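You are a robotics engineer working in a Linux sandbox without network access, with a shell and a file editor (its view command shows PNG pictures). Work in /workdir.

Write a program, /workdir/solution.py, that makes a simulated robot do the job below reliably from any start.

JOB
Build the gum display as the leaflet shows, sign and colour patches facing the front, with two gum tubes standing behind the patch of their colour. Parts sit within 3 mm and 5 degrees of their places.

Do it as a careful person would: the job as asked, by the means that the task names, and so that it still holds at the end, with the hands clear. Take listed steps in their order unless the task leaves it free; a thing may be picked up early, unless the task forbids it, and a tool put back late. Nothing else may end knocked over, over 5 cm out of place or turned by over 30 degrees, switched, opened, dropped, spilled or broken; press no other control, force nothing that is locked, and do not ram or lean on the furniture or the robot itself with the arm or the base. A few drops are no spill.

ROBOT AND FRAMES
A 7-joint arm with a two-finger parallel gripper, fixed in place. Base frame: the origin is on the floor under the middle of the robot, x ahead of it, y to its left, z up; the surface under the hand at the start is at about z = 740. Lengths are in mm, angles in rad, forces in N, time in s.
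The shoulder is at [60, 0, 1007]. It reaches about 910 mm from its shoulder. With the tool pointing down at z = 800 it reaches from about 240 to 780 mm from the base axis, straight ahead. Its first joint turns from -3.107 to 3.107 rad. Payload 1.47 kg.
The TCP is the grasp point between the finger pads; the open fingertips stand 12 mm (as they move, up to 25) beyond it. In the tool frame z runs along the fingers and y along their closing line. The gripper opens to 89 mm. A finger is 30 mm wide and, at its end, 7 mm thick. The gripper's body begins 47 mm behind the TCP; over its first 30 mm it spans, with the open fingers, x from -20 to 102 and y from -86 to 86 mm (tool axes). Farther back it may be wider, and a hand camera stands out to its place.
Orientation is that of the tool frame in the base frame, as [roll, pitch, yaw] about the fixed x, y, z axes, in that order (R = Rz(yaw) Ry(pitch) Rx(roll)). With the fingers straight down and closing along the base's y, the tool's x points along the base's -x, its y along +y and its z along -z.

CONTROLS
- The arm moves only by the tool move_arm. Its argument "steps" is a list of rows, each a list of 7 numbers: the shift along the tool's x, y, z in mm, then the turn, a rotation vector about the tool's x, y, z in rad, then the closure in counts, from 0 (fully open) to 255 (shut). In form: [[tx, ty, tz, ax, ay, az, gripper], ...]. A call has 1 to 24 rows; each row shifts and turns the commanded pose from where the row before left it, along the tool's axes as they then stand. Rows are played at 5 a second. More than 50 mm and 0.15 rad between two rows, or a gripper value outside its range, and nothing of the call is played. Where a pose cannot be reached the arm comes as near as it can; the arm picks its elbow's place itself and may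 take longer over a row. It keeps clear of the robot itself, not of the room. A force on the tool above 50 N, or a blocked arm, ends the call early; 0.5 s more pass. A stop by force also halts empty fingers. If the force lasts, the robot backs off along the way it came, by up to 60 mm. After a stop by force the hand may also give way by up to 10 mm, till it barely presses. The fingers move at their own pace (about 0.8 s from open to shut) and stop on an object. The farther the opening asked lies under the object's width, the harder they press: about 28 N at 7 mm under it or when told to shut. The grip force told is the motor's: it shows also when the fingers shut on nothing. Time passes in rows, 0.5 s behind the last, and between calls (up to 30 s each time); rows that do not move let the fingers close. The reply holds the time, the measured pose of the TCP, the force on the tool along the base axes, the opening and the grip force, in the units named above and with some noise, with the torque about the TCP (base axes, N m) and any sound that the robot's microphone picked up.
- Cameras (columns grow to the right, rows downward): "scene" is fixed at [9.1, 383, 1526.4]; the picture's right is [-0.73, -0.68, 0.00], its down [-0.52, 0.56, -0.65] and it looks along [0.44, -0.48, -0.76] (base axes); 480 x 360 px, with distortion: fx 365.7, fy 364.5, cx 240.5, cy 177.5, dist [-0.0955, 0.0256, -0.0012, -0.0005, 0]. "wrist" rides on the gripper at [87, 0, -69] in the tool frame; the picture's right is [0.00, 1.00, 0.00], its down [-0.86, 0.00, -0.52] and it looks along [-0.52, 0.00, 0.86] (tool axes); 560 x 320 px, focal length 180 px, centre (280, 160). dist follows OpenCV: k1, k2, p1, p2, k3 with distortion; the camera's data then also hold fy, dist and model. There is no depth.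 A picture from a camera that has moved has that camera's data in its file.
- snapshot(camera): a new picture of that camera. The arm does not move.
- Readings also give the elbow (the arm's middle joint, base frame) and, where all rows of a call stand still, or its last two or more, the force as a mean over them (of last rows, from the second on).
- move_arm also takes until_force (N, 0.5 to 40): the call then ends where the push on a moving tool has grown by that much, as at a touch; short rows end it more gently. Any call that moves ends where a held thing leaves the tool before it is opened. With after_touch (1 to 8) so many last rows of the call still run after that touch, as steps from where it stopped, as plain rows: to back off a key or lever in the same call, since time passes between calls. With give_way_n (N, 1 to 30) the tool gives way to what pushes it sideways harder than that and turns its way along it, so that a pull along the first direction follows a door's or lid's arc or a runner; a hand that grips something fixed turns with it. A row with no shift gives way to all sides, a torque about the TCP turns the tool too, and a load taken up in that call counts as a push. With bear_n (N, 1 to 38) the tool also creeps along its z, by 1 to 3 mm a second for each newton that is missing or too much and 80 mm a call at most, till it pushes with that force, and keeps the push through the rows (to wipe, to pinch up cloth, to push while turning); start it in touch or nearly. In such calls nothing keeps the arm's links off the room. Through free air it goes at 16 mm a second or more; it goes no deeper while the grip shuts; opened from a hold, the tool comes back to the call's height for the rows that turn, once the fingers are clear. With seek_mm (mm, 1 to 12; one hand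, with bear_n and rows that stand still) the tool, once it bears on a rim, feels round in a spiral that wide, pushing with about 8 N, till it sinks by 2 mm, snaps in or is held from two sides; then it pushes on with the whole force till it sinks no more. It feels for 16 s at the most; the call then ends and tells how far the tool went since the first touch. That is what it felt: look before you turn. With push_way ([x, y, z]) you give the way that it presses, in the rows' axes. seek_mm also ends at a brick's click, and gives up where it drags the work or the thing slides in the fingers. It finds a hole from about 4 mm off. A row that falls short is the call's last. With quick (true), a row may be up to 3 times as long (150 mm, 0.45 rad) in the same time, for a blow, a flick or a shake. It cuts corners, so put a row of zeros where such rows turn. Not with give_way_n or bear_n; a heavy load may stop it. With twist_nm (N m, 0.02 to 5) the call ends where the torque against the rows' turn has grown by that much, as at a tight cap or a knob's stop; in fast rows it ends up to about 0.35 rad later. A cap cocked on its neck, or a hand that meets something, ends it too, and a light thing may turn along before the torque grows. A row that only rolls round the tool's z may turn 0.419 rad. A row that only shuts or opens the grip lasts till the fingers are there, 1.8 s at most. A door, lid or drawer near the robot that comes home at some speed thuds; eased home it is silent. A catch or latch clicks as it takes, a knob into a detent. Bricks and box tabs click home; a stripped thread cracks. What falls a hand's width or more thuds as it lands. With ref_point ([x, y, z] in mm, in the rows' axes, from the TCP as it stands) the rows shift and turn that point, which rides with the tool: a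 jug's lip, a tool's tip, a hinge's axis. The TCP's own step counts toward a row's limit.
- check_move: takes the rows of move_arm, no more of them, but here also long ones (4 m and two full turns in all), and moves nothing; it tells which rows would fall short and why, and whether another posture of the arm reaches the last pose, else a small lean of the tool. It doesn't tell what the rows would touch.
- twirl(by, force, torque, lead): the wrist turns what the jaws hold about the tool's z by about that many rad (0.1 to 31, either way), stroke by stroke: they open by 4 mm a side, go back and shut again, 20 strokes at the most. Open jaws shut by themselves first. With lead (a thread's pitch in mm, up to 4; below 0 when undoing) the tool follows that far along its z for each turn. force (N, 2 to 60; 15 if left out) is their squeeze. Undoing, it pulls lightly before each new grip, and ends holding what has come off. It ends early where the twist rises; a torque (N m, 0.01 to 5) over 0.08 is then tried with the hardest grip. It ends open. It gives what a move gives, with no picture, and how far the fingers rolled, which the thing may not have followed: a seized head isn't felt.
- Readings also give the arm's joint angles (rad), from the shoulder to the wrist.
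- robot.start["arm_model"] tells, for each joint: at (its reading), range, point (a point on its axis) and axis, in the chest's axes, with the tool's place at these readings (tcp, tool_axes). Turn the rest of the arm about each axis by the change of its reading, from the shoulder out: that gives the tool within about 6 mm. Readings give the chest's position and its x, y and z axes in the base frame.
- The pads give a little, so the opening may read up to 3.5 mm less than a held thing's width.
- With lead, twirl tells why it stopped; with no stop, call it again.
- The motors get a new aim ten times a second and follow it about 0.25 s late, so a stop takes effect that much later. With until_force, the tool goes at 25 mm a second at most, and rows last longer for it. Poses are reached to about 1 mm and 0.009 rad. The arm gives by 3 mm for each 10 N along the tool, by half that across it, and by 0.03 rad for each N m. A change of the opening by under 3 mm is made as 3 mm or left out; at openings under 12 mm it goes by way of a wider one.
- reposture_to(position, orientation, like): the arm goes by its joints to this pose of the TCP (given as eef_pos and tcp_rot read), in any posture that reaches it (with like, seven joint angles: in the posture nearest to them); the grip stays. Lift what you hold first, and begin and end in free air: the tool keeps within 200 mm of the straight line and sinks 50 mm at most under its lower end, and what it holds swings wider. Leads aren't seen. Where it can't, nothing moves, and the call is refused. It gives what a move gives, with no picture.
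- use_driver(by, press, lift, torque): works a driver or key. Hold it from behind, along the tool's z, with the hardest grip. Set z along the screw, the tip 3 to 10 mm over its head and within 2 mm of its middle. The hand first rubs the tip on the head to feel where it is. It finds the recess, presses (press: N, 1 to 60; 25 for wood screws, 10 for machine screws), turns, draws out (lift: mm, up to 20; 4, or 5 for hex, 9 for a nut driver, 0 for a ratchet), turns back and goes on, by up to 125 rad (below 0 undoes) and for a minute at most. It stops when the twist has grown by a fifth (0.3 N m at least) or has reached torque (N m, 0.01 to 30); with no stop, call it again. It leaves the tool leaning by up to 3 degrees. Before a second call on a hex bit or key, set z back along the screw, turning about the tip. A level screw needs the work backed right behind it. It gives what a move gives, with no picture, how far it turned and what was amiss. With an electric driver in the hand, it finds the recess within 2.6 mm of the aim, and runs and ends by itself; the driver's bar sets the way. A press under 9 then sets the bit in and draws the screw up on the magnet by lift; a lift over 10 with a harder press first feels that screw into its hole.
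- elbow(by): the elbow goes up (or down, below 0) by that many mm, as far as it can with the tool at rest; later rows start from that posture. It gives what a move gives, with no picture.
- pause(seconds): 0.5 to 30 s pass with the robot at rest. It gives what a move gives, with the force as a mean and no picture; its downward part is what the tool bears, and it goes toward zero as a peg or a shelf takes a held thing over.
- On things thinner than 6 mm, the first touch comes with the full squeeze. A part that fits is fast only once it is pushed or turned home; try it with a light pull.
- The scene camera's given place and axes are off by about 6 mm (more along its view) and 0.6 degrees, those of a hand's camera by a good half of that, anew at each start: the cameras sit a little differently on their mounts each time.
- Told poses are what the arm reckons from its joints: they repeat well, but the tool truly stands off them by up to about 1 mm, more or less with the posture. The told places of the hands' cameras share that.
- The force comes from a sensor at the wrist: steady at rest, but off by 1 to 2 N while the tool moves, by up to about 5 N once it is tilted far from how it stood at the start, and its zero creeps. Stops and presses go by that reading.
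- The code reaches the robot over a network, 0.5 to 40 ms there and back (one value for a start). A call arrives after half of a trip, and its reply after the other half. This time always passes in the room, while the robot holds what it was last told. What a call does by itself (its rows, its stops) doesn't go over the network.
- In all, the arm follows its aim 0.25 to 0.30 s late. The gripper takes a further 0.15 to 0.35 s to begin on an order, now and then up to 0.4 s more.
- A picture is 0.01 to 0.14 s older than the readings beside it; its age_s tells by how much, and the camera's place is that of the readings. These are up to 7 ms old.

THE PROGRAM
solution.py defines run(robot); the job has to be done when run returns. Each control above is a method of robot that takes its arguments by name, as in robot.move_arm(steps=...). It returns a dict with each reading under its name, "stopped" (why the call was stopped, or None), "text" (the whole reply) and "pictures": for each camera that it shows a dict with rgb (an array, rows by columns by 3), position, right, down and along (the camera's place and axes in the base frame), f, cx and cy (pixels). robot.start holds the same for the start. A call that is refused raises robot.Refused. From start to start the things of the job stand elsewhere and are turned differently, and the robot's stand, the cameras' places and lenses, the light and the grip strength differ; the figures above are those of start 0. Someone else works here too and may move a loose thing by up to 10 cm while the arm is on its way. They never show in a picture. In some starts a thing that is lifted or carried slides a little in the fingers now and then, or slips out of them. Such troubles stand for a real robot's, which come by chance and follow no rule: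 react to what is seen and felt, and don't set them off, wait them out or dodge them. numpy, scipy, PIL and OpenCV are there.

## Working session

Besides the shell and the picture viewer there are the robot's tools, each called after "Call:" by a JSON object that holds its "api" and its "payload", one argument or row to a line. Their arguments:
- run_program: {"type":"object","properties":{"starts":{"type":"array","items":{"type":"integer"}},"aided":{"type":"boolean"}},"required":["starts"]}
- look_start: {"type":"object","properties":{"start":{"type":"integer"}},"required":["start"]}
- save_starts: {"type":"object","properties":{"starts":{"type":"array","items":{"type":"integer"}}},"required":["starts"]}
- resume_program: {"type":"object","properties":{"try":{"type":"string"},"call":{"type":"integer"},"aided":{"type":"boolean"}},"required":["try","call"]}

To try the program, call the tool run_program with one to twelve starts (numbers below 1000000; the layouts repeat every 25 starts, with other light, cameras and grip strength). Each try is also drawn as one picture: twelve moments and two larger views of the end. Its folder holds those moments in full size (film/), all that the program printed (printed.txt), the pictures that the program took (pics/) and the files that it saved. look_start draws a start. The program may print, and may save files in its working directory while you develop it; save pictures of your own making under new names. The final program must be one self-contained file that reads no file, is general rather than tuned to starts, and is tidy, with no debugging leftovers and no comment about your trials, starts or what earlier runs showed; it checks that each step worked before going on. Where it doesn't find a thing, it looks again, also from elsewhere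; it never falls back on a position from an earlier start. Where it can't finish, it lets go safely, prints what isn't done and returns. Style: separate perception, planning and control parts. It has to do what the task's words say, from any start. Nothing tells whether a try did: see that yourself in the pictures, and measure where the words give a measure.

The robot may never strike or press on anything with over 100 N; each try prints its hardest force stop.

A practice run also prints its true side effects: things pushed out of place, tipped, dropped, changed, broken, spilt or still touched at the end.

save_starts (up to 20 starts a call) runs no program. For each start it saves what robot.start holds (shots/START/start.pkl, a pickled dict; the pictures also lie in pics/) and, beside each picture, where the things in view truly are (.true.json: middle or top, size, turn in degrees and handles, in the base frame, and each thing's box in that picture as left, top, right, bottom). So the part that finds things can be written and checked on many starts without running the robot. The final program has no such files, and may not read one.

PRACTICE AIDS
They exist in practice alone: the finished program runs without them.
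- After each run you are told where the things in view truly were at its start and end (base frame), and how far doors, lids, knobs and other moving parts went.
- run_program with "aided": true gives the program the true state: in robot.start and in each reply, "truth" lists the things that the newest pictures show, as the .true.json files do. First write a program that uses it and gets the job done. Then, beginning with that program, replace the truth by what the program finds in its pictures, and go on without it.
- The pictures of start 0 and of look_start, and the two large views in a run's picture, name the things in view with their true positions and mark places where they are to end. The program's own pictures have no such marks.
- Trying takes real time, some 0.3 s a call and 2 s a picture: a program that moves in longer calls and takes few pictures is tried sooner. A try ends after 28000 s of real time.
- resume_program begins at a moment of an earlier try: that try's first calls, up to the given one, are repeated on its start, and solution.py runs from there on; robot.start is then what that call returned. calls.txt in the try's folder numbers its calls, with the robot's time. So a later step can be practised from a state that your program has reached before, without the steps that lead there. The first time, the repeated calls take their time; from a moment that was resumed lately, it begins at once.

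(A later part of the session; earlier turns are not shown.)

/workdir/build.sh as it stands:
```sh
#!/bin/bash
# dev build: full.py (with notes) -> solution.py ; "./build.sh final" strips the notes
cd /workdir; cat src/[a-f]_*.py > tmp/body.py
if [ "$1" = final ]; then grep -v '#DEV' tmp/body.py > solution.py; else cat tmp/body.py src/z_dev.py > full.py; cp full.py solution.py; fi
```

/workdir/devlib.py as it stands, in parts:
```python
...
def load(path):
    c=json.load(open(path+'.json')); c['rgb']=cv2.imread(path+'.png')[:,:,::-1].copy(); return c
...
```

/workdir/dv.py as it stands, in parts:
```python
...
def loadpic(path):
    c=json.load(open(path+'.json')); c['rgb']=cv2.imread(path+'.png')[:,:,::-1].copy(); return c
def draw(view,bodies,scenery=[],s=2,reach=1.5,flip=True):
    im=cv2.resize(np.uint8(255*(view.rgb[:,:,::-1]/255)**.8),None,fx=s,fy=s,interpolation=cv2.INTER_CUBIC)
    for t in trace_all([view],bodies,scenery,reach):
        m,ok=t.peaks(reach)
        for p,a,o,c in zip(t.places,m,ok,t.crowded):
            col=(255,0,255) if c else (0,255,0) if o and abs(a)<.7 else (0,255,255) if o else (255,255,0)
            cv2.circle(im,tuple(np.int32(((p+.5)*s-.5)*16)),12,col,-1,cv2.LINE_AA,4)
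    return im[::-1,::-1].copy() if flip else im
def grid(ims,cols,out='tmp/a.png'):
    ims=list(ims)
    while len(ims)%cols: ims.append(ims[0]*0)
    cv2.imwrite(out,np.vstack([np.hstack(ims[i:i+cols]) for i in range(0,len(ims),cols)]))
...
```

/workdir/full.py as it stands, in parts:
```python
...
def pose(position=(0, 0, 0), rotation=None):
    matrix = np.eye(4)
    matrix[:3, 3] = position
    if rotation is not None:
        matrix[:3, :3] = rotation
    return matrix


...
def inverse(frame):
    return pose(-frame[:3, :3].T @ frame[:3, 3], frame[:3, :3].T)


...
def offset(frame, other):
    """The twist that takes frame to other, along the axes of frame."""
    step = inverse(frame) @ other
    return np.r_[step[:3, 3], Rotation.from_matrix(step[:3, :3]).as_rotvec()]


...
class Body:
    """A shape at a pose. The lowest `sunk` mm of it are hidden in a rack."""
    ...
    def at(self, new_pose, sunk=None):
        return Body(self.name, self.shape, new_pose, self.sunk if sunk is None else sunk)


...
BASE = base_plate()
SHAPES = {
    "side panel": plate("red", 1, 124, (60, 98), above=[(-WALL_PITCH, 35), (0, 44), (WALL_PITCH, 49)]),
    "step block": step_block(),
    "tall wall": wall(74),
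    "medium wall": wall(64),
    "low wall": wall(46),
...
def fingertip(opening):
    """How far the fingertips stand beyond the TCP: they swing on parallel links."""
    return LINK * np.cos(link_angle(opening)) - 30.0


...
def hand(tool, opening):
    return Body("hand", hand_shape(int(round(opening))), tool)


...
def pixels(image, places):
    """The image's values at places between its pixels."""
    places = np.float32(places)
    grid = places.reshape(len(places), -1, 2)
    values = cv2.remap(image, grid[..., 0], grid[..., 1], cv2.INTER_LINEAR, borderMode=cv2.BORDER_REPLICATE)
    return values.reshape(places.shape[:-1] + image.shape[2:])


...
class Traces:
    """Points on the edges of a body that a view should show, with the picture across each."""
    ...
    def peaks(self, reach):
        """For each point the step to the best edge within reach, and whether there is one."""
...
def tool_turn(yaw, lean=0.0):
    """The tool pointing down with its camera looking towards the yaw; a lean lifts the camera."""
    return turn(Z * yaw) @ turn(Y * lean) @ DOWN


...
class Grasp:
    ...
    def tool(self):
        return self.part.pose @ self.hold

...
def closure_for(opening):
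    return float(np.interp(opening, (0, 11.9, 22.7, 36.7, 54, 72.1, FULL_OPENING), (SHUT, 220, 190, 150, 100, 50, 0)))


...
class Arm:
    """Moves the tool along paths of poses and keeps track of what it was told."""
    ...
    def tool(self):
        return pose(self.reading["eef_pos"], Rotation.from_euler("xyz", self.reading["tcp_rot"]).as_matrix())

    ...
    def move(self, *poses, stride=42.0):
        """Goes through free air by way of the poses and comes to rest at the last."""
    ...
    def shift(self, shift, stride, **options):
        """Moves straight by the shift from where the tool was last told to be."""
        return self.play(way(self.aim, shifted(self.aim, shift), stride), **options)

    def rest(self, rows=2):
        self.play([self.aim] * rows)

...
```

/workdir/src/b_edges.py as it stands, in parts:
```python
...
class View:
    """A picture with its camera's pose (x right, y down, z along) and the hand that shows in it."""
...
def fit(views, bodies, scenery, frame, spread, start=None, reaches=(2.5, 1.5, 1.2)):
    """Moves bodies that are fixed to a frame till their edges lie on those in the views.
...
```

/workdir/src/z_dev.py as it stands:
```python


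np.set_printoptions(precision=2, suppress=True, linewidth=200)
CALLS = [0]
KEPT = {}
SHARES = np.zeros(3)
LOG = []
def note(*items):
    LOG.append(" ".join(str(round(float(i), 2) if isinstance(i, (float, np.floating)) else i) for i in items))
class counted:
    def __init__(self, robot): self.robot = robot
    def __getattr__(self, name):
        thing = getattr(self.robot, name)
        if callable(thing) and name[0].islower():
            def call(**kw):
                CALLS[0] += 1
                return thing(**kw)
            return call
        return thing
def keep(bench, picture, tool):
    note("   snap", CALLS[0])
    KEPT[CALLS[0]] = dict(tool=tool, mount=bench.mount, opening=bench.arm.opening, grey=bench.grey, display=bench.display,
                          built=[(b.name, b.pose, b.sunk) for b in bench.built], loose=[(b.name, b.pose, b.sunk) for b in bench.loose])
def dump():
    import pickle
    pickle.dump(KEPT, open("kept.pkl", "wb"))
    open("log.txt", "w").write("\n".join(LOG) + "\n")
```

```bash
cd /workdir && ls shots | head -30; ls shots/0 shots/0/pics; python3 - <<'E'
import json,glob
seen={}
for f in glob.glob('shots/0/pics/*.true.json'):
    d=json.load(open(f))
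    for t in (d if isinstance(d,list) else d.get('things',d)):
        s=json.dumps({k:v for k,v in t.items() if k!='box'})
        if s not in seen: seen[s]=1; print(s[:260])
E
```

```text
0
1
10
11
12
13
14
15
16
17
18
19
2
20
21
22
23
24
3
4
5
6
7
8
9
shots/0:
pics
start.pkl

shots/0/pics:
000_scene.json
000_scene.png
000_scene.true.json
000_wrist.json
000_wrist.png
000_wrist.true.json
{"name": "side panel", "centre": [482.0, -235.0, 802.0], "size": [5.0, 124.0, 98.0], "yaw": -90.0, "tilt": 0, "foot_top_z": [753.0, 851.0]}
{"name": "side panel", "centre": [482.0, -349.0, 802.0], "size": [5.0, 124.0, 98.0], "yaw": -90.0, "tilt": 0, "foot_top_z": [753.0, 851.0]}
{"name": "step block", "centre": [462.0, 184.0, 763.0], "size": [176.0, 38.0, 28.0], "yaw": -90.0, "tilt": 0, "foot_top_z": [749.0, 777.0]}
{"name": "low wall", "centre": [280.0, 157.0, 776.0], "size": [216.0, 5.0, 46.0], "yaw": -90.0, "tilt": 0, "foot_top_z": [753.0, 799.0]}
{"name": "medium wall", "centre": [356.0, 157.0, 785.0], "size": [216.0, 5.0, 64.0], "yaw": -90.0, "tilt": 0, "foot_top_z": [753.0, 817.0]}
{"name": "tall wall", "centre": [318.0, 157.0, 790.0], "size": [216.0, 5.0, 74.0], "yaw": -90.0, "tilt": 0, "foot_top_z": [753.0, 827.0]}
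{"name": "lane divider", "centre": [482.0, -197.0, 777.0], "size": [5.0, 120.0, 48.0], "yaw": -90.0, "tilt": 0, "foot_top_z": [753.0, 801.0]}
{"name": "lane divider", "centre": [482.0, -273.0, 777.0], "size": [5.0, 120.0, 48.0], "yaw": -90.0, "tilt": 0, "foot_top_z": [753.0, 801.0]}
{"name": "lane divider", "centre": [482.0, -311.0, 777.0], "size": [5.0, 120.0, 48.0], "yaw": -90.0, "tilt": 0, "foot_top_z": [753.0, 801.0]}
{"name": "sign post", "centre": [540.0, 225.0, 820.0], "size": [16.0, 12.0, 135.0], "yaw": -90.0, "tilt": 0, "foot_top_z": [753.0, 888.0]}
{"name": "sign post", "centre": [540.0, 145.0, 820.0], "size": [16.0, 12.0, 135.0], "yaw": -90.0, "tilt": 0, "foot_top_z": [753.0, 888.0]}
{"name": "header sign", "centre": [394.0, 157.0, 789.0], "size": [210.0, 3.0, 72.0], "yaw": -90.0, "tilt": 0, "foot_top_z": [753.0, 825.0]}
{"name": "teal gum tube", "centre": [358.0, -198.0, 787.0], "size": [35.0, 35.0, 76.0], "yaw": -55.0, "tilt": 0, "foot_top_z": [749.0, 825.0]}
{"name": "teal gum tube", "centre": [290.0, -266.0, 787.0], "size": [35.0, 35.0, 76.0], "yaw": -106.0, "tilt": 0, "foot_top_z": [749.0, 825.0]}
{"name": "orange gum tube", "centre": [358.0, -334.0, 787.0], "size": [35.0, 35.0, 76.0], "yaw": -21.0, "tilt": 0, "foot_top_z": [749.0, 825.0]}
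{"name": "orange gum tube", "centre": [298.0, -112.0, 787.0], "size": [35.0, 35.0, 76.0], "yaw": -33.0, "tilt": 0, "foot_top_z": [749.0, 825.0]}
```

```bash
cd /workdir && cat > kv.py <<'E'
from dv import *
def kept(run):
    return pickle.load(open(run+'/kept.pkl','rb'))
def state(run,n,K=None):
    k=(K or kept(run))[n]
    pic=loadpic(f'{run}/pics/{n:03d}_wrist')
    v=View(pic,k['tool']@k['mount'],hand(k['tool'],k['opening']),k['grey'])
    sh=lambda n: BASE if n=='base' else SHAPES[n]
    built=[Body(a,sh(a),k['display']@p,s) for a,p,s in k['built']] if k['display'] is not None else []
    loose=[Body(a,sh(a),p,s) for a,p,s in k['loose']]
    return v,built,loose,k
E
export OMP_NUM_THREADS=1; python3 - <<'E'
from kv import *
r='runs/015_start19'
v,b,l,k=state(r,126)
w=[x for x in l if x.name=='tall wall'][0]
print(w.pose[:3,3])
res=fit([v],[w],[x for x in b+l if x is not w],w.pose,(1.5,1.5,1,.003,.003,.014),reaches=(4,2.5,1.5))
print(offset(w.pose,res.pose),res.support)
grid([draw(v,[w],[x for x in b+l if x is not w],s=3)[:, 500:1200],draw(v,[w.at(res.pose)],[x for x in b+l if x is not w],s=3)[:, 500:1200]],2)
E
```

```text
Traceback (most recent call last):
  File "<stdin>", line 3, in <module>
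  File "/workdir/kv.py", line 6, in state
    pic=loadpic(f'{run}/pics/{n:03d}_wrist')
  File "/workdir/dv.py", line 5, in loadpic
    c=json.load(open(path+'.json')); c['rgb']=cv2.imread(path+'.png')[:,:,::-1].copy(); return c
                ~~~~^^^^^^^^^^^^^^
FileNotFoundError: [Errno 2] No such file or directory: 'runs/015_start19/pics/126_wrist.json'
```

```bash
cd /workdir && ls runs/015_start19/pics | grep png | tr '\n' ' '; echo; sed -n 120,135p runs/015_start19/calls.txt | cut -c1-150; cat shots/0/pics/000_scene.true.json | python3 -c "
import json,sys
d=json.load(sys.stdin); print(type(d), len(d)); print([t['name'] for t in (d if isinstance(d,list) else d['things'])])"
```

```text
000_scene.png 000_wrist.png 001_scene.png 006_wrist.png 009_wrist.png 013_wrist.png 017_wrist.png 020_wrist.png 024_wrist.png 027_wrist.png 031_wrist.png 034_wrist.png 037_wrist.png 042_wrist.png 045_wrist.png 049_wrist.png 052_wrist.png 055_wrist.png 059_wrist.png 062_wrist.png 066_wrist.png 069_wrist.png 073_wrist.png 081_wrist.png 092_wrist.png 104_wrist.png 113_wrist.png 123_wrist.png 128_wrist.png 136_wrist.png 144_wrist.png 147_wrist.png 156_wrist.png 173_wrist.png 192_wrist.png 
120 162.2 s move_arm
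121 163.4 s move_arm
122 164.6 s move_arm
123 164.6 s snapshot
124 165.2 s check_move
125 168.3 s move_arm
126 168.3 s snapshot
127 171.2 s move_arm
128 172.1 s move_arm
129 173.9 s move_arm
130 175.7 s move_arm
131 180.3 s move_arm
132 181.4 s move_arm
133 181.4 s snapshot
134 182.8 s move_arm
135 188.1 s move_arm
<class 'dict'> 2
['side panel', 'side panel', 'step block', 'low wall', 'medium wall', 'tall wall', 'lane divider', 'lane divider', 'lane divider', 'sign post', 'sign post', 'header sign', 'teal gum tube', 'teal gum tube', 'orange gum tube', 'orange gum tube']
```

```bash
cd /workdir && python3 - <<'E'
s=open('kv.py').read()
s=s.replace("""    k=(K or kept(run))[n]
    pic=loadpic(f'{run}/pics/{n:03d}_wrist')""","""    K=K or kept(run); k=K[n]
    files=sorted(glob.glob(run+'/pics/*_wrist.png'),key=lambda f:int(f.split('/')[-1].split('_')[0]))[1:]
    pic=loadpic(files[sorted(K).index(n)][:-4])""")
open('kv.py','w').write(s)
E
export OMP_NUM_THREADS=1; python3 - <<'E'
from kv import *
r='runs/015_start19'
v,b,l,k=state(r,126)
w=[x for x in l if x.name=='tall wall'][0]
print(w.pose[:3,3])
res=fit([v],[w],[x for x in b+l if x is not w],w.pose,(1.5,1.5,1,.003,.003,.014),reaches=(4,2.5,1.5))
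print(offset(w.pose,res.pose),res.support)
grid([draw(v,[w],[x for x in b+l if x is not w],s=3)[:, 500:1200],draw(v,[w.at(res.pose)],[x for x in b+l if x is not w],s=3)[:, 500:1200]],2)
E
```

```text
[325.3  337.32 755.39]
[ 0.08 -2.61  4.12 -0.    0.   -0.  ] 0.6428571428571428
```

View /workdir/tmp/a.png

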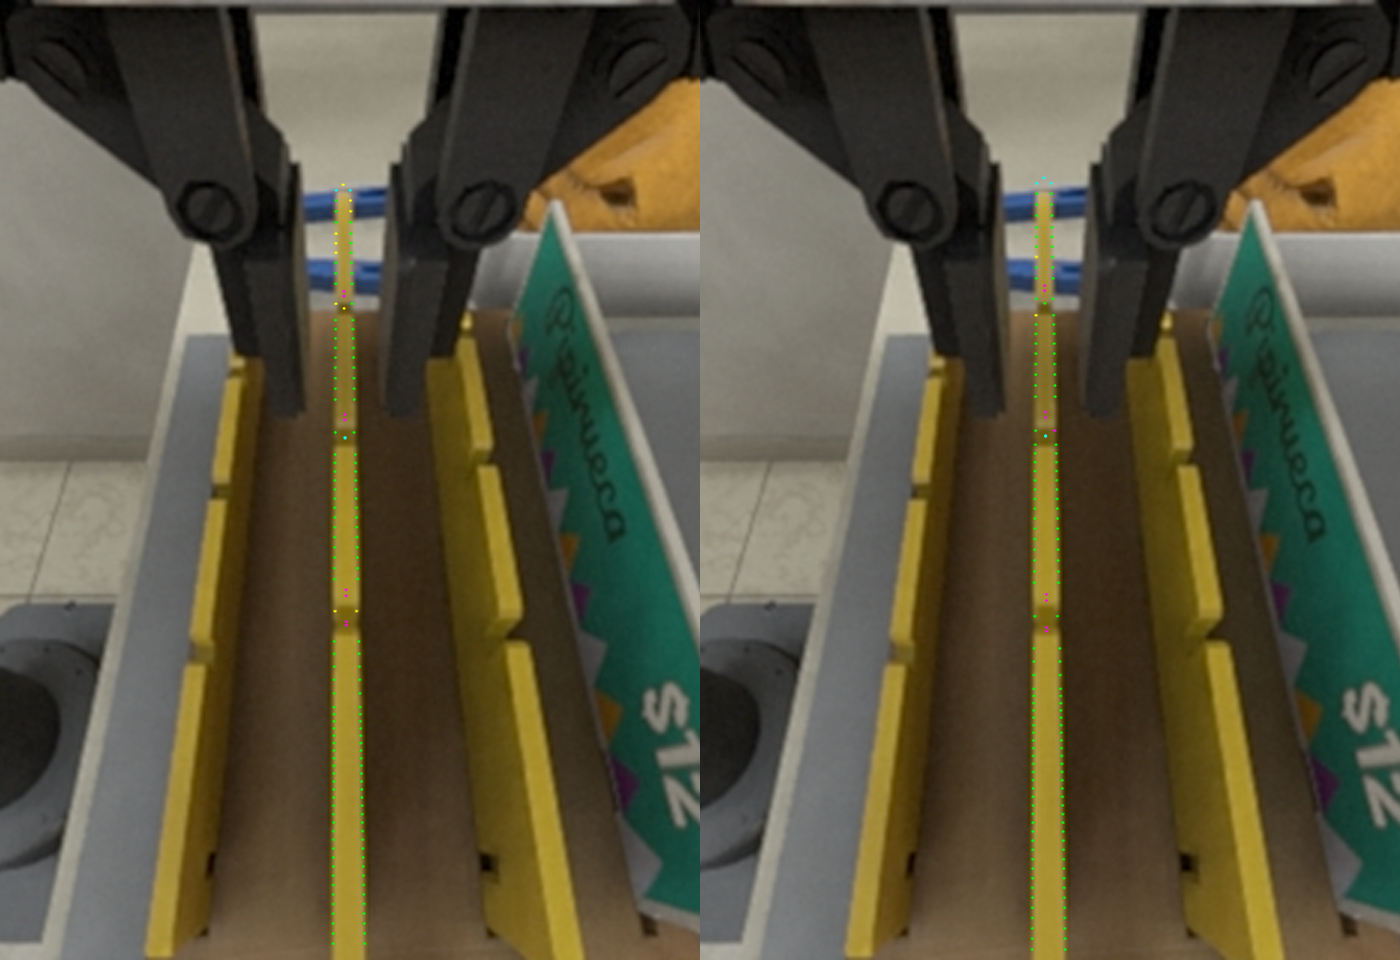

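View /workdir/runs/015_start0/film.png

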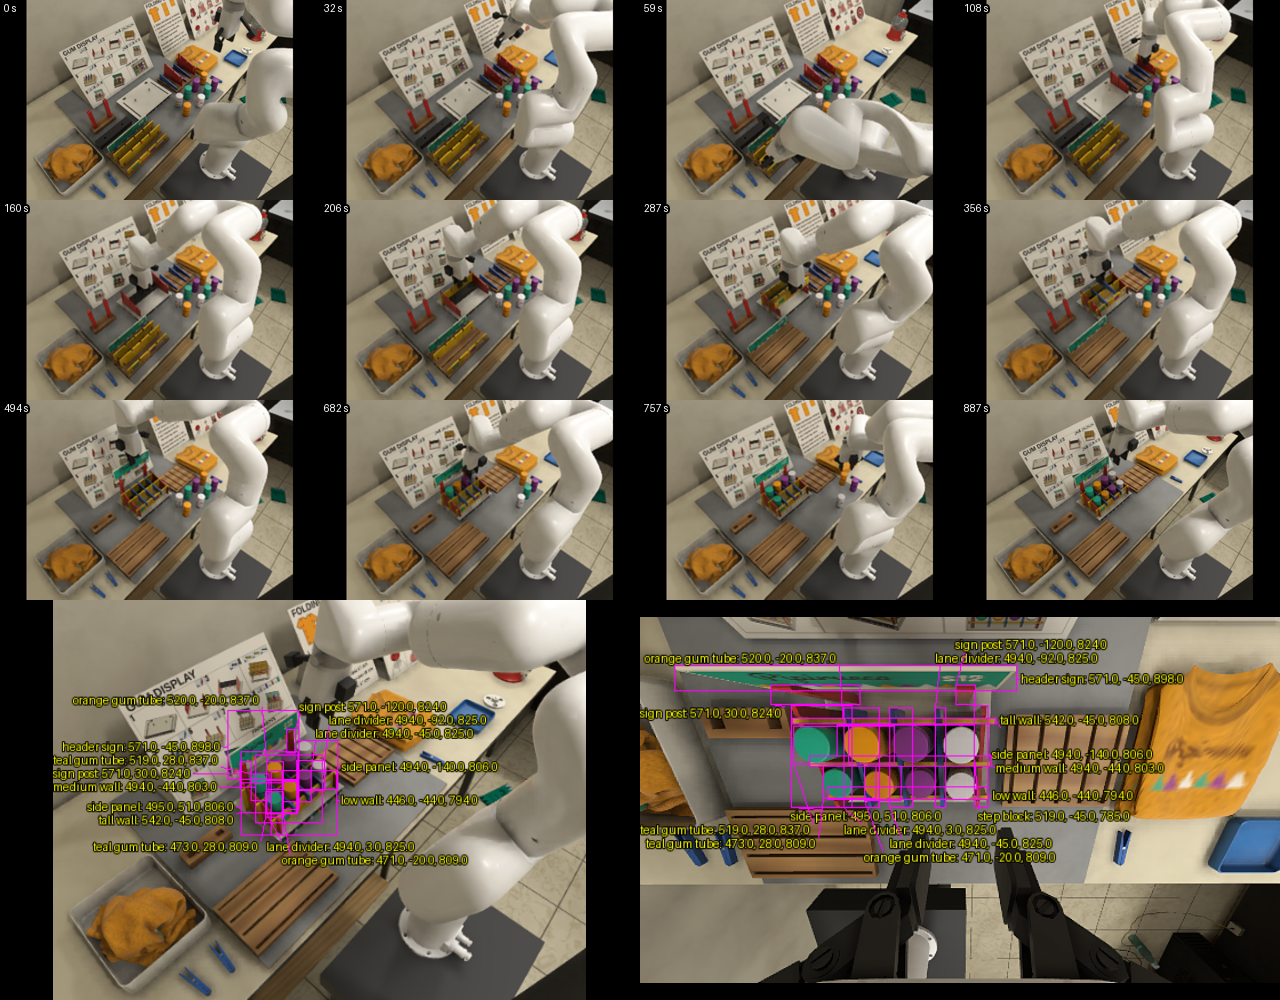

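```bash
cd /workdir && sed -n '/white gum tube (24/,/teal gum tube (-24/p' runs/015_start0/log.txt | cut -c1-170; cat runs/015_start0/printed.txt | head -40 | cut -c1-600
```

```text
===== white gum tube (24.0, np.float64(-71.25), 28.0) call 378
grasp [-4.84  0.   86.88] [180.    11.46] [ 3.7 15. ]
move error [ 1.28  0.85  0.13  3.19 -1.    1.98]
   snap 382
   see white gum tube [-0.58  0.12 -0.79 -0.02  0.02  0.  ] 0.91 45 47 [0.89 0.96 0.94]
   see teal gum tube [-3.36 -2.08 -3.56  2.63 -4.31  0.  ] 0.95 66 67 [0.94 0.94 0.97]
   see white gum tube [-0.73  0.88 -0.5  -0.5  -1.38  0.  ] 0.93 29 29 [0.9  0.95 0.97]
   at grasp [-0.16 -0.52  0.32 -2.36 -2.98  3.9 ]
   closed 34.8 27.3 [0.3, -0.2, 0.0] [-0.14 -0.52  0.22 -2.36 -2.98  3.9 ]
   lifted 34.8 [-0.2, -0.2, -0.6]
move error [-0.05 -0.29 -1.05 -1.56  0.88 -8.83]
   snap 389
   width 34.8
   held [-1.15  0.36  0.94  4.31  3.67  0.6 ] [0.25 0.13 0.23 2.95 2.31 7.83] 0.88 60
   held [-0.55  0.21  0.42  3.12 -0.07  1.18] [0.21 0.13 0.2  2.81 1.87 7.77] 0.88 55
   display [-0.18  0.4   0.48 -1.14  7.82  0.43] 0.79 647
   line up [-0.03  0.01 -0.04  0.02] [-2.47  0.14 -0.84]
   stopped: stopped in row 13: the force on the tool changed by as much as was ask [ 515.8 -115.8  891.1] [-0.2, 0.0, 0.2]
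   gap 5.36 [-0.2, 0.0, 0.2] [0.02, -0.01, 0.01] [ 0.45 -0.64  5.36]
   wiggled 5.36 [0.4, -0.3, 2.2] [0.1, 0.02, 0.01]
   stopped: stopped in row 3: the force on the tool changed by as much as was aske [ 515.6 -115.6  891.1] [0.4, -0.1, 1.0]
   gap 5.36 [0.4, -0.1, 1.0] [0.05, 0.02, 0.01] [ 0.25 -0.44  5.36]
   wiggled 5.26 [0.6, 0.0, 2.6] [0.09, 0.04, 0.01]
   stopped: stopped in row 3: the force on the tool changed by as much as was aske [ 515.6 -115.6  891.1] [0.2, -0.4, 1.6]
   gap 5.36 [0.2, -0.4, 1.6] [0.1, 0.06, 0.02] [ 0.25 -0.44  5.36]
   wiggled 5.16 [-0.1, -0.2, 3.6] [0.14, 0.02, 0.02]
   stopped: stopped in row 4: the force on the tool changed by as much as was aske [ 515.9 -115.5  891. ] [0.0, 0.0, 0.4]
   gap 5.26 [0.0, 0.0, 0.4] [0.03, 0.02, 0.02] [ 0.55 -0.34  5.26]
   wiggled 5.26 [-0.1, -0.4, 2.4] [0.13, -0.02, 0.03]
move error [-0.3   0.05  1.32  3.77 -2.88  3.07]
   snap 402
   width 34.8
   held [-1.21  0.18  0.89  2.03  4.73  0.05] [0.26 0.12 0.22 2.84 2.46 7.83] 0.93 61
   held [-0.5   0.11  0.43  1.92 -0.53  0.63] [0.21 0.12 0.19 2.78 1.9  7.77] 0.83 56
   display [-0.67  0.43  0.12 -4.6   9.1   1.28] 0.8 649
   line up [ 0.74 -0.5   0.77 -0.53] [-0.07  0.32  1.15]
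   line up [-0.16  0.27 -0.13  0.25] [1.93 0.32 1.15]
   stopped: stopped in row 17: the force on the tool changed by as much as was ask [ 514.2 -115.4  884.2] [0.5, -0.1, 0.1]
   gap -1.4 [0.5, -0.1, 0.1] [0.01, 0.04, 0.02] [-0.83 -0.58 -1.4 ]
   pressed -1.4 [-1.0, 0.0, 4.9] [0.12, 0.09, 0.04]
move error [ 1.92 -0.71  0.37 -0.22 -1.68  1.92]
   snap 412
   see white gum tube [-0.06 -0.11 -0.26  1.15 -1.21  0.  ] 0.91 43 45 [0.94 0.88 0.94]
===== teal gum tube (-24.0, np.float64(71.25), 0) call 412
```

```bash
cd /workdir && grep -B1 "width" runs/015_start0/log.txt | grep snap | tr '\n' ' '; export OMP_NUM_THREADS=1; python3 - <<'E'
from kv import *
r='runs/015_start0'; K=kept(r)
import re
L=open(r+'/log.txt').read().split('\n')
ns=[int(L[i-1].split()[-1]) for i,l in enumerate(L) if 'width' in l]
ims=[]
for n in [ns[i] for i in (0,3,5,6,7,9,11)]:
    v,b,l,k=state(r,n,K)
    im=np.uint8(255*(v.rgb[:,:,::-1]/255)**.8)[::-1,::-1][30:,255:305]
    ims.append(cv2.resize(im,None,fx=3.6,fy=3.6,interpolation=cv2.INTER_CUBIC))
grid(ims,7)
E
```

```text
   snap 69    snap 86    snap 104    snap 125    snap 149    snap 176    snap 199    snap 217    snap 245    snap 266    snap 284    snap 300    snap 323    snap 342    snap 366    snap 389    snap 402    snap 423    snap 444    snap 467    snap 487 
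```

View /workdir/tmp/a.png

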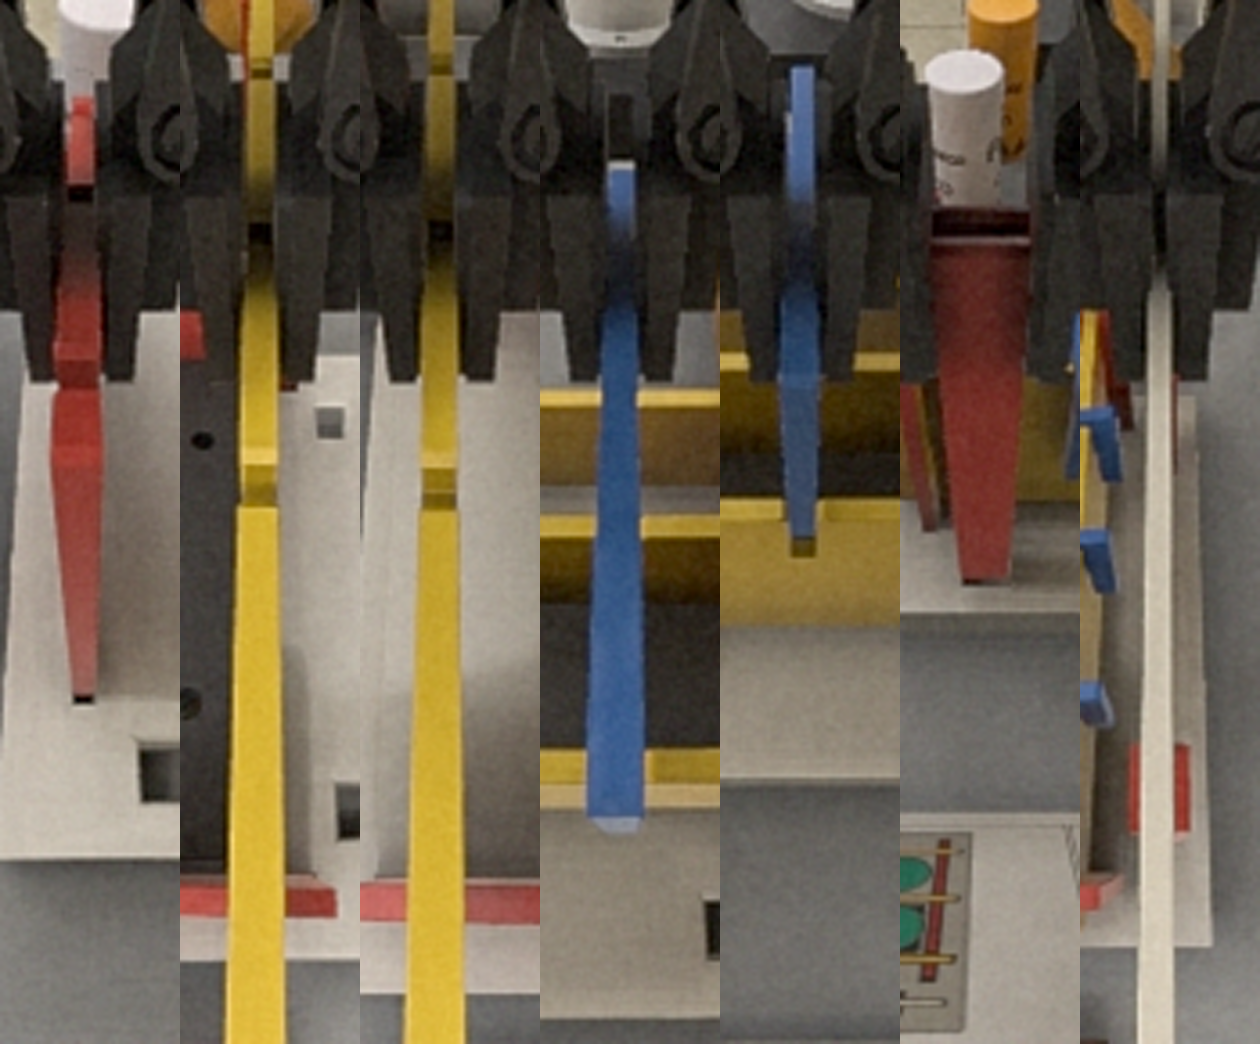

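```bash
cd /workdir && export OMP_NUM_THREADS=1; cat > t_bias.py <<'E'
from kv import *
import full
for r in ('runs/015_start0','runs/015_start19'):
  K=kept(r)
  L=open(r+'/log.txt').read().split('\n')
  ns=[int(L[i-1].split()[-1]) for i,l in enumerate(L) if 'width' in l]
  for idx,name,h in ((3,'tall wall',74.62),(4,'medium wall',64.62),(5,'low wall',46.62)):
    if r.endswith('19') and idx>3: continue
    n=ns[idx]
    for g in (0.5,1,1.5,2.2):
        v,b,l,k=state(r,n,K)
        v.__dict__['tones']=255*((v.rgb+8)/255)**g
        hold=pose((0,0,h),tool_turn(np.pi/2))
        body=Body(name,SHAPES[name],k['tool']@inverse(hold))
        res=fit([v],[body],b,k['tool'],(1e-3,1,1e-3,.008,1e-5,.008))
        body=body.at(res.pose@inverse(hold))
        t=Traces(v,body,b,2); m,ok=t.peaks(2)
        lon=np.abs(t.normals[:,0])>.9
        inner=pixels(v.rgb,t.places-2*t.normals).mean(1); outer=pixels(v.rgb,t.places+2*t.normals).mean(1)
        c=np.log(inner/outer); s=ok&lon
        print(r[-7:],name,g,' '.join(f'{lo:.1f}: {np.median(m[q]):+.2f}({q.sum()})' for lo,hi in ((-2,-.2),(-.2,.2),(.2,.7),(.7,3)) for q in [s&(c>lo)&(c<=hi)] if q.any()))
E
python3 t_bias.py
```

```text
_start0 tall wall 0.5 -2.0: -0.27(2) -0.2: -0.37(22) 0.2: -0.14(19) 0.7: -0.01(61)
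_start0 tall wall 1 -2.0: -0.13(2) -0.2: -0.56(22) 0.2: -0.25(19) 0.7: -0.05(61)
_start0 tall wall 1.5 -2.0: -0.00(2) -0.2: -0.64(22) 0.2: -0.32(19) 0.7: -0.13(61)
_start0 tall wall 2.2 -2.0: +0.10(2) -0.2: -0.75(22) 0.2: -0.39(20) 0.7: -0.20(60)
_start0 medium wall 0.5 -2.0: -0.20(15) -0.2: -0.44(17) 0.2: +0.18(14) 0.7: -0.03(56)
_start0 medium wall 1 -2.0: -0.20(15) -0.2: -0.21(17) 0.2: +0.04(13) 0.7: -0.01(56)
_start0 medium wall 1.5 -2.0: -0.17(15) -0.2: -0.08(17) 0.2: -0.08(13) 0.7: -0.07(56)
_start0 medium wall 2.2 -2.0: -0.12(13) -0.2: -0.12(19) 0.2: -0.10(13) 0.7: -0.11(56)
_start0 low wall 0.5 -2.0: -0.48(38) -0.2: -0.34(28) 0.2: -0.19(18) 0.7: +0.16(16)
_start0 low wall 1 -2.0: -0.29(38) -0.2: -0.27(28) 0.2: -0.26(18) 0.7: +0.02(16)
_start0 low wall 1.5 -2.0: -0.20(38) -0.2: -0.17(28) 0.2: -0.27(18) 0.7: -0.07(16)
_start0 low wall 2.2 -2.0: -0.09(38) -0.2: -0.12(28) 0.2: -0.32(18) 0.7: -0.12(16)
start19 tall wall 0.5 -2.0: -0.62(3) -0.2: -0.81(10) 0.2: -0.26(35) 0.7: -0.18(50)
start19 tall wall 1 -2.0: -0.34(3) -0.2: -0.61(12) 0.2: -0.22(35) 0.7: -0.40(50)
start19 tall wall 1.5 -2.0: +0.04(3) -0.2: -0.48(12) 0.2: -0.18(35) 0.7: -0.60(50)
start19 tall wall 2.2 -2.0: +0.17(3) -0.2: -0.69(14) 0.2: -0.29(33) 0.7: -0.75(48)
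```

```bash
cd /workdir && cat > exp1.py <<'E'
def run(robot):
    arm=Arm(robot)
    arm.closure=closure_for(35)
    R=tool_turn(np.pi/2)
    arm.move(pose((420,100,950),R))
    w=arm.opening; tip=fingertip(w); print('opening',w,'tip',tip)
    # reference: fingertip on the top of the sign
    for d in (2,5,6.5,8,9,10,11,12,13,14,16,18,20,23):
        x=395.5+w/2+d
        arm.move(pose((x,100,830+tip),R),stride=14)
        ok=arm.shift(-Z*47,2,until_force=2.5)
        arm.rest()
        print(d,'true d',round(arm.tool[0,3]-395.5-w/2,1),'depth',round(825-(arm.tool[2,3]-tip),1),ok,arm.reading['force'],arm.reading['torque'])
        arm.move(pose((x,100,830+tip),R),stride=14)
E
./build.sh; cat full.py exp1.py > solution.py
```

```text
(no output)
```

Call:
{"api": "run_program", "payload": {
  "starts": [0]
}}

```text
start 0: the program ran to its end; ended at 115 s after 60 calls; force stops 0; side effects: none; picture: runs/016_start0/film.png
truly, at the start (base frame, mm): side panel middle [482.0, -235.0, 802.0], turned -90.0 degrees; side panel middle [482.0, -349.0, 802.0], turned -90.0 degrees; step block middle [462.0, 184.0, 763.0], turned -90.0 degrees; low wall middle [280.0, 157.0, 776.0], turned -90.0 degrees; medium wall middle [356.0, 157.0, 785.0], turned -90.0 degrees; tall wall middle [318.0, 157.0, 790.0], turned -90.0 degrees; lane divider middle [482.0, -197.0, 777.0], turned -90.0 degrees; lane divider middle [482.0, -273.0, 777.0], turned -90.0 degrees; lane divider middle [482.0, -311.0, 777.0], turned -90.0 degrees; sign post middle [540.0, 225.0, 820.0], turned -90.0 degrees; sign post middle [540.0, 145.0, 820.0], turned -90.0 degrees; header sign middle [394.0, 157.0, 789.0], turned -90.0 degrees; teal gum tube middle [358.0, -198.0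, 787.0], turned -55.0 degrees; teal gum tube middle [290.0, -266.0, 787.0], turned -106.0 degrees; orange gum tube middle [358.0, -334.0, 787.0], turned -21.0 degrees; orange gum tube middle [298.0, -112.0, 787.0], turned -33.0 degrees
truly, at the end (base frame, mm): side panel middle [482.0, -235.0, 802.0], turned -90.0 degrees; side panel middle [482.0, -349.0, 802.0], turned -90.0 degrees; step block middle [462.0, 184.0, 763.0], turned -90.0 degrees; low wall middle [280.0, 157.0, 776.0], turned -90.0 degrees; medium wall middle [356.0, 157.0, 785.0], turned -90.0 degrees; tall wall middle [318.0, 157.0, 790.0], turned -90.0 degrees; lane divider middle [482.0, -197.0, 777.0], turned -90.0 degrees; lane divider middle [482.0, -273.0, 777.0], turned -90.0 degrees; lane divider middle [482.0, -311.0, 777.0], turned -90.0 degrees; sign post middle [540.0, 225.0, 820.0], turned -90.0 degrees; sign post middle [540.0, 145.0, 820.0], turned -90.0 degrees; header sign middle [392.0, 157.0, 789.0], turned -90.0 degrees; teal gum tube middle [358.0, -198.0, 787.0], turned -55.0 degrees; teal gum tube middle [290.0, -266.0, 787.0], turned -106.0 degrees; orange gum tube middle [358.0, -334.0, 787.0], turned -21.0 degrees; orange gum tube middle [298.0, -112.0, 787.0], turned -33.0 degrees
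opening 35.1 tip 24.32347558836787
2 true d 2.3 depth -0.3 False [0.0, 0.0, 0.3] [-0.01, -0.01, 0.02]
5 true d 5.3 depth -0.3 False [0.2, 0.2, 0.6] [-0.01, 0.05, 0.0]
6.5 true d 6.8 depth 1.4 False [0.3, -0.1, 0.0] [0.02, 0.03, 0.01]
8 true d 8.1 depth 7.7 False [0.1, -0.1, -0.2] [0.01, 0.02, 0.01]
9 true d 8.8 depth 7.7 False [0.0, 0.1, 0.0] [0.02, -0.01, 0.02]
10 true d 10.3 depth 7.7 False [-0.2, 0.2, 0.0] [-0.03, -0.02, 0.0]
11 true d 11.4 depth 40.0 False [1.3, -0.2, -1.2] [0.02, -0.03, 0.0]
12 true d 12.1 depth 41.9 True [0.4, 0.0, -0.2] [0.01, 0.06, 0.0]
13 true d 12.8 depth 43.3 True [0.4, 0.3, 0.2] [-0.06, 0.04, 0.01]
14 true d 13.6 depth 44.0 True [0.3, 0.2, -0.2] [-0.03, 0.04, 0.01]
16 true d 16.6 depth 43.0 True [0.2, 0.3, 0.0] [-0.04, 0.03, 0.0]
18 true d 18.3 depth 43.5 True [0.4, 0.2, 0.2] [-0.02, 0.07, 0.01]
20 true d 20.1 depth 43.1 True [0.3, -0.2, -0.1] [0.03, 0.05, 0.01]
23 true d 23.4 depth 42.8 True [0.1, 0.0, -0.1] [-0.01, 0.02, 0.01]
```

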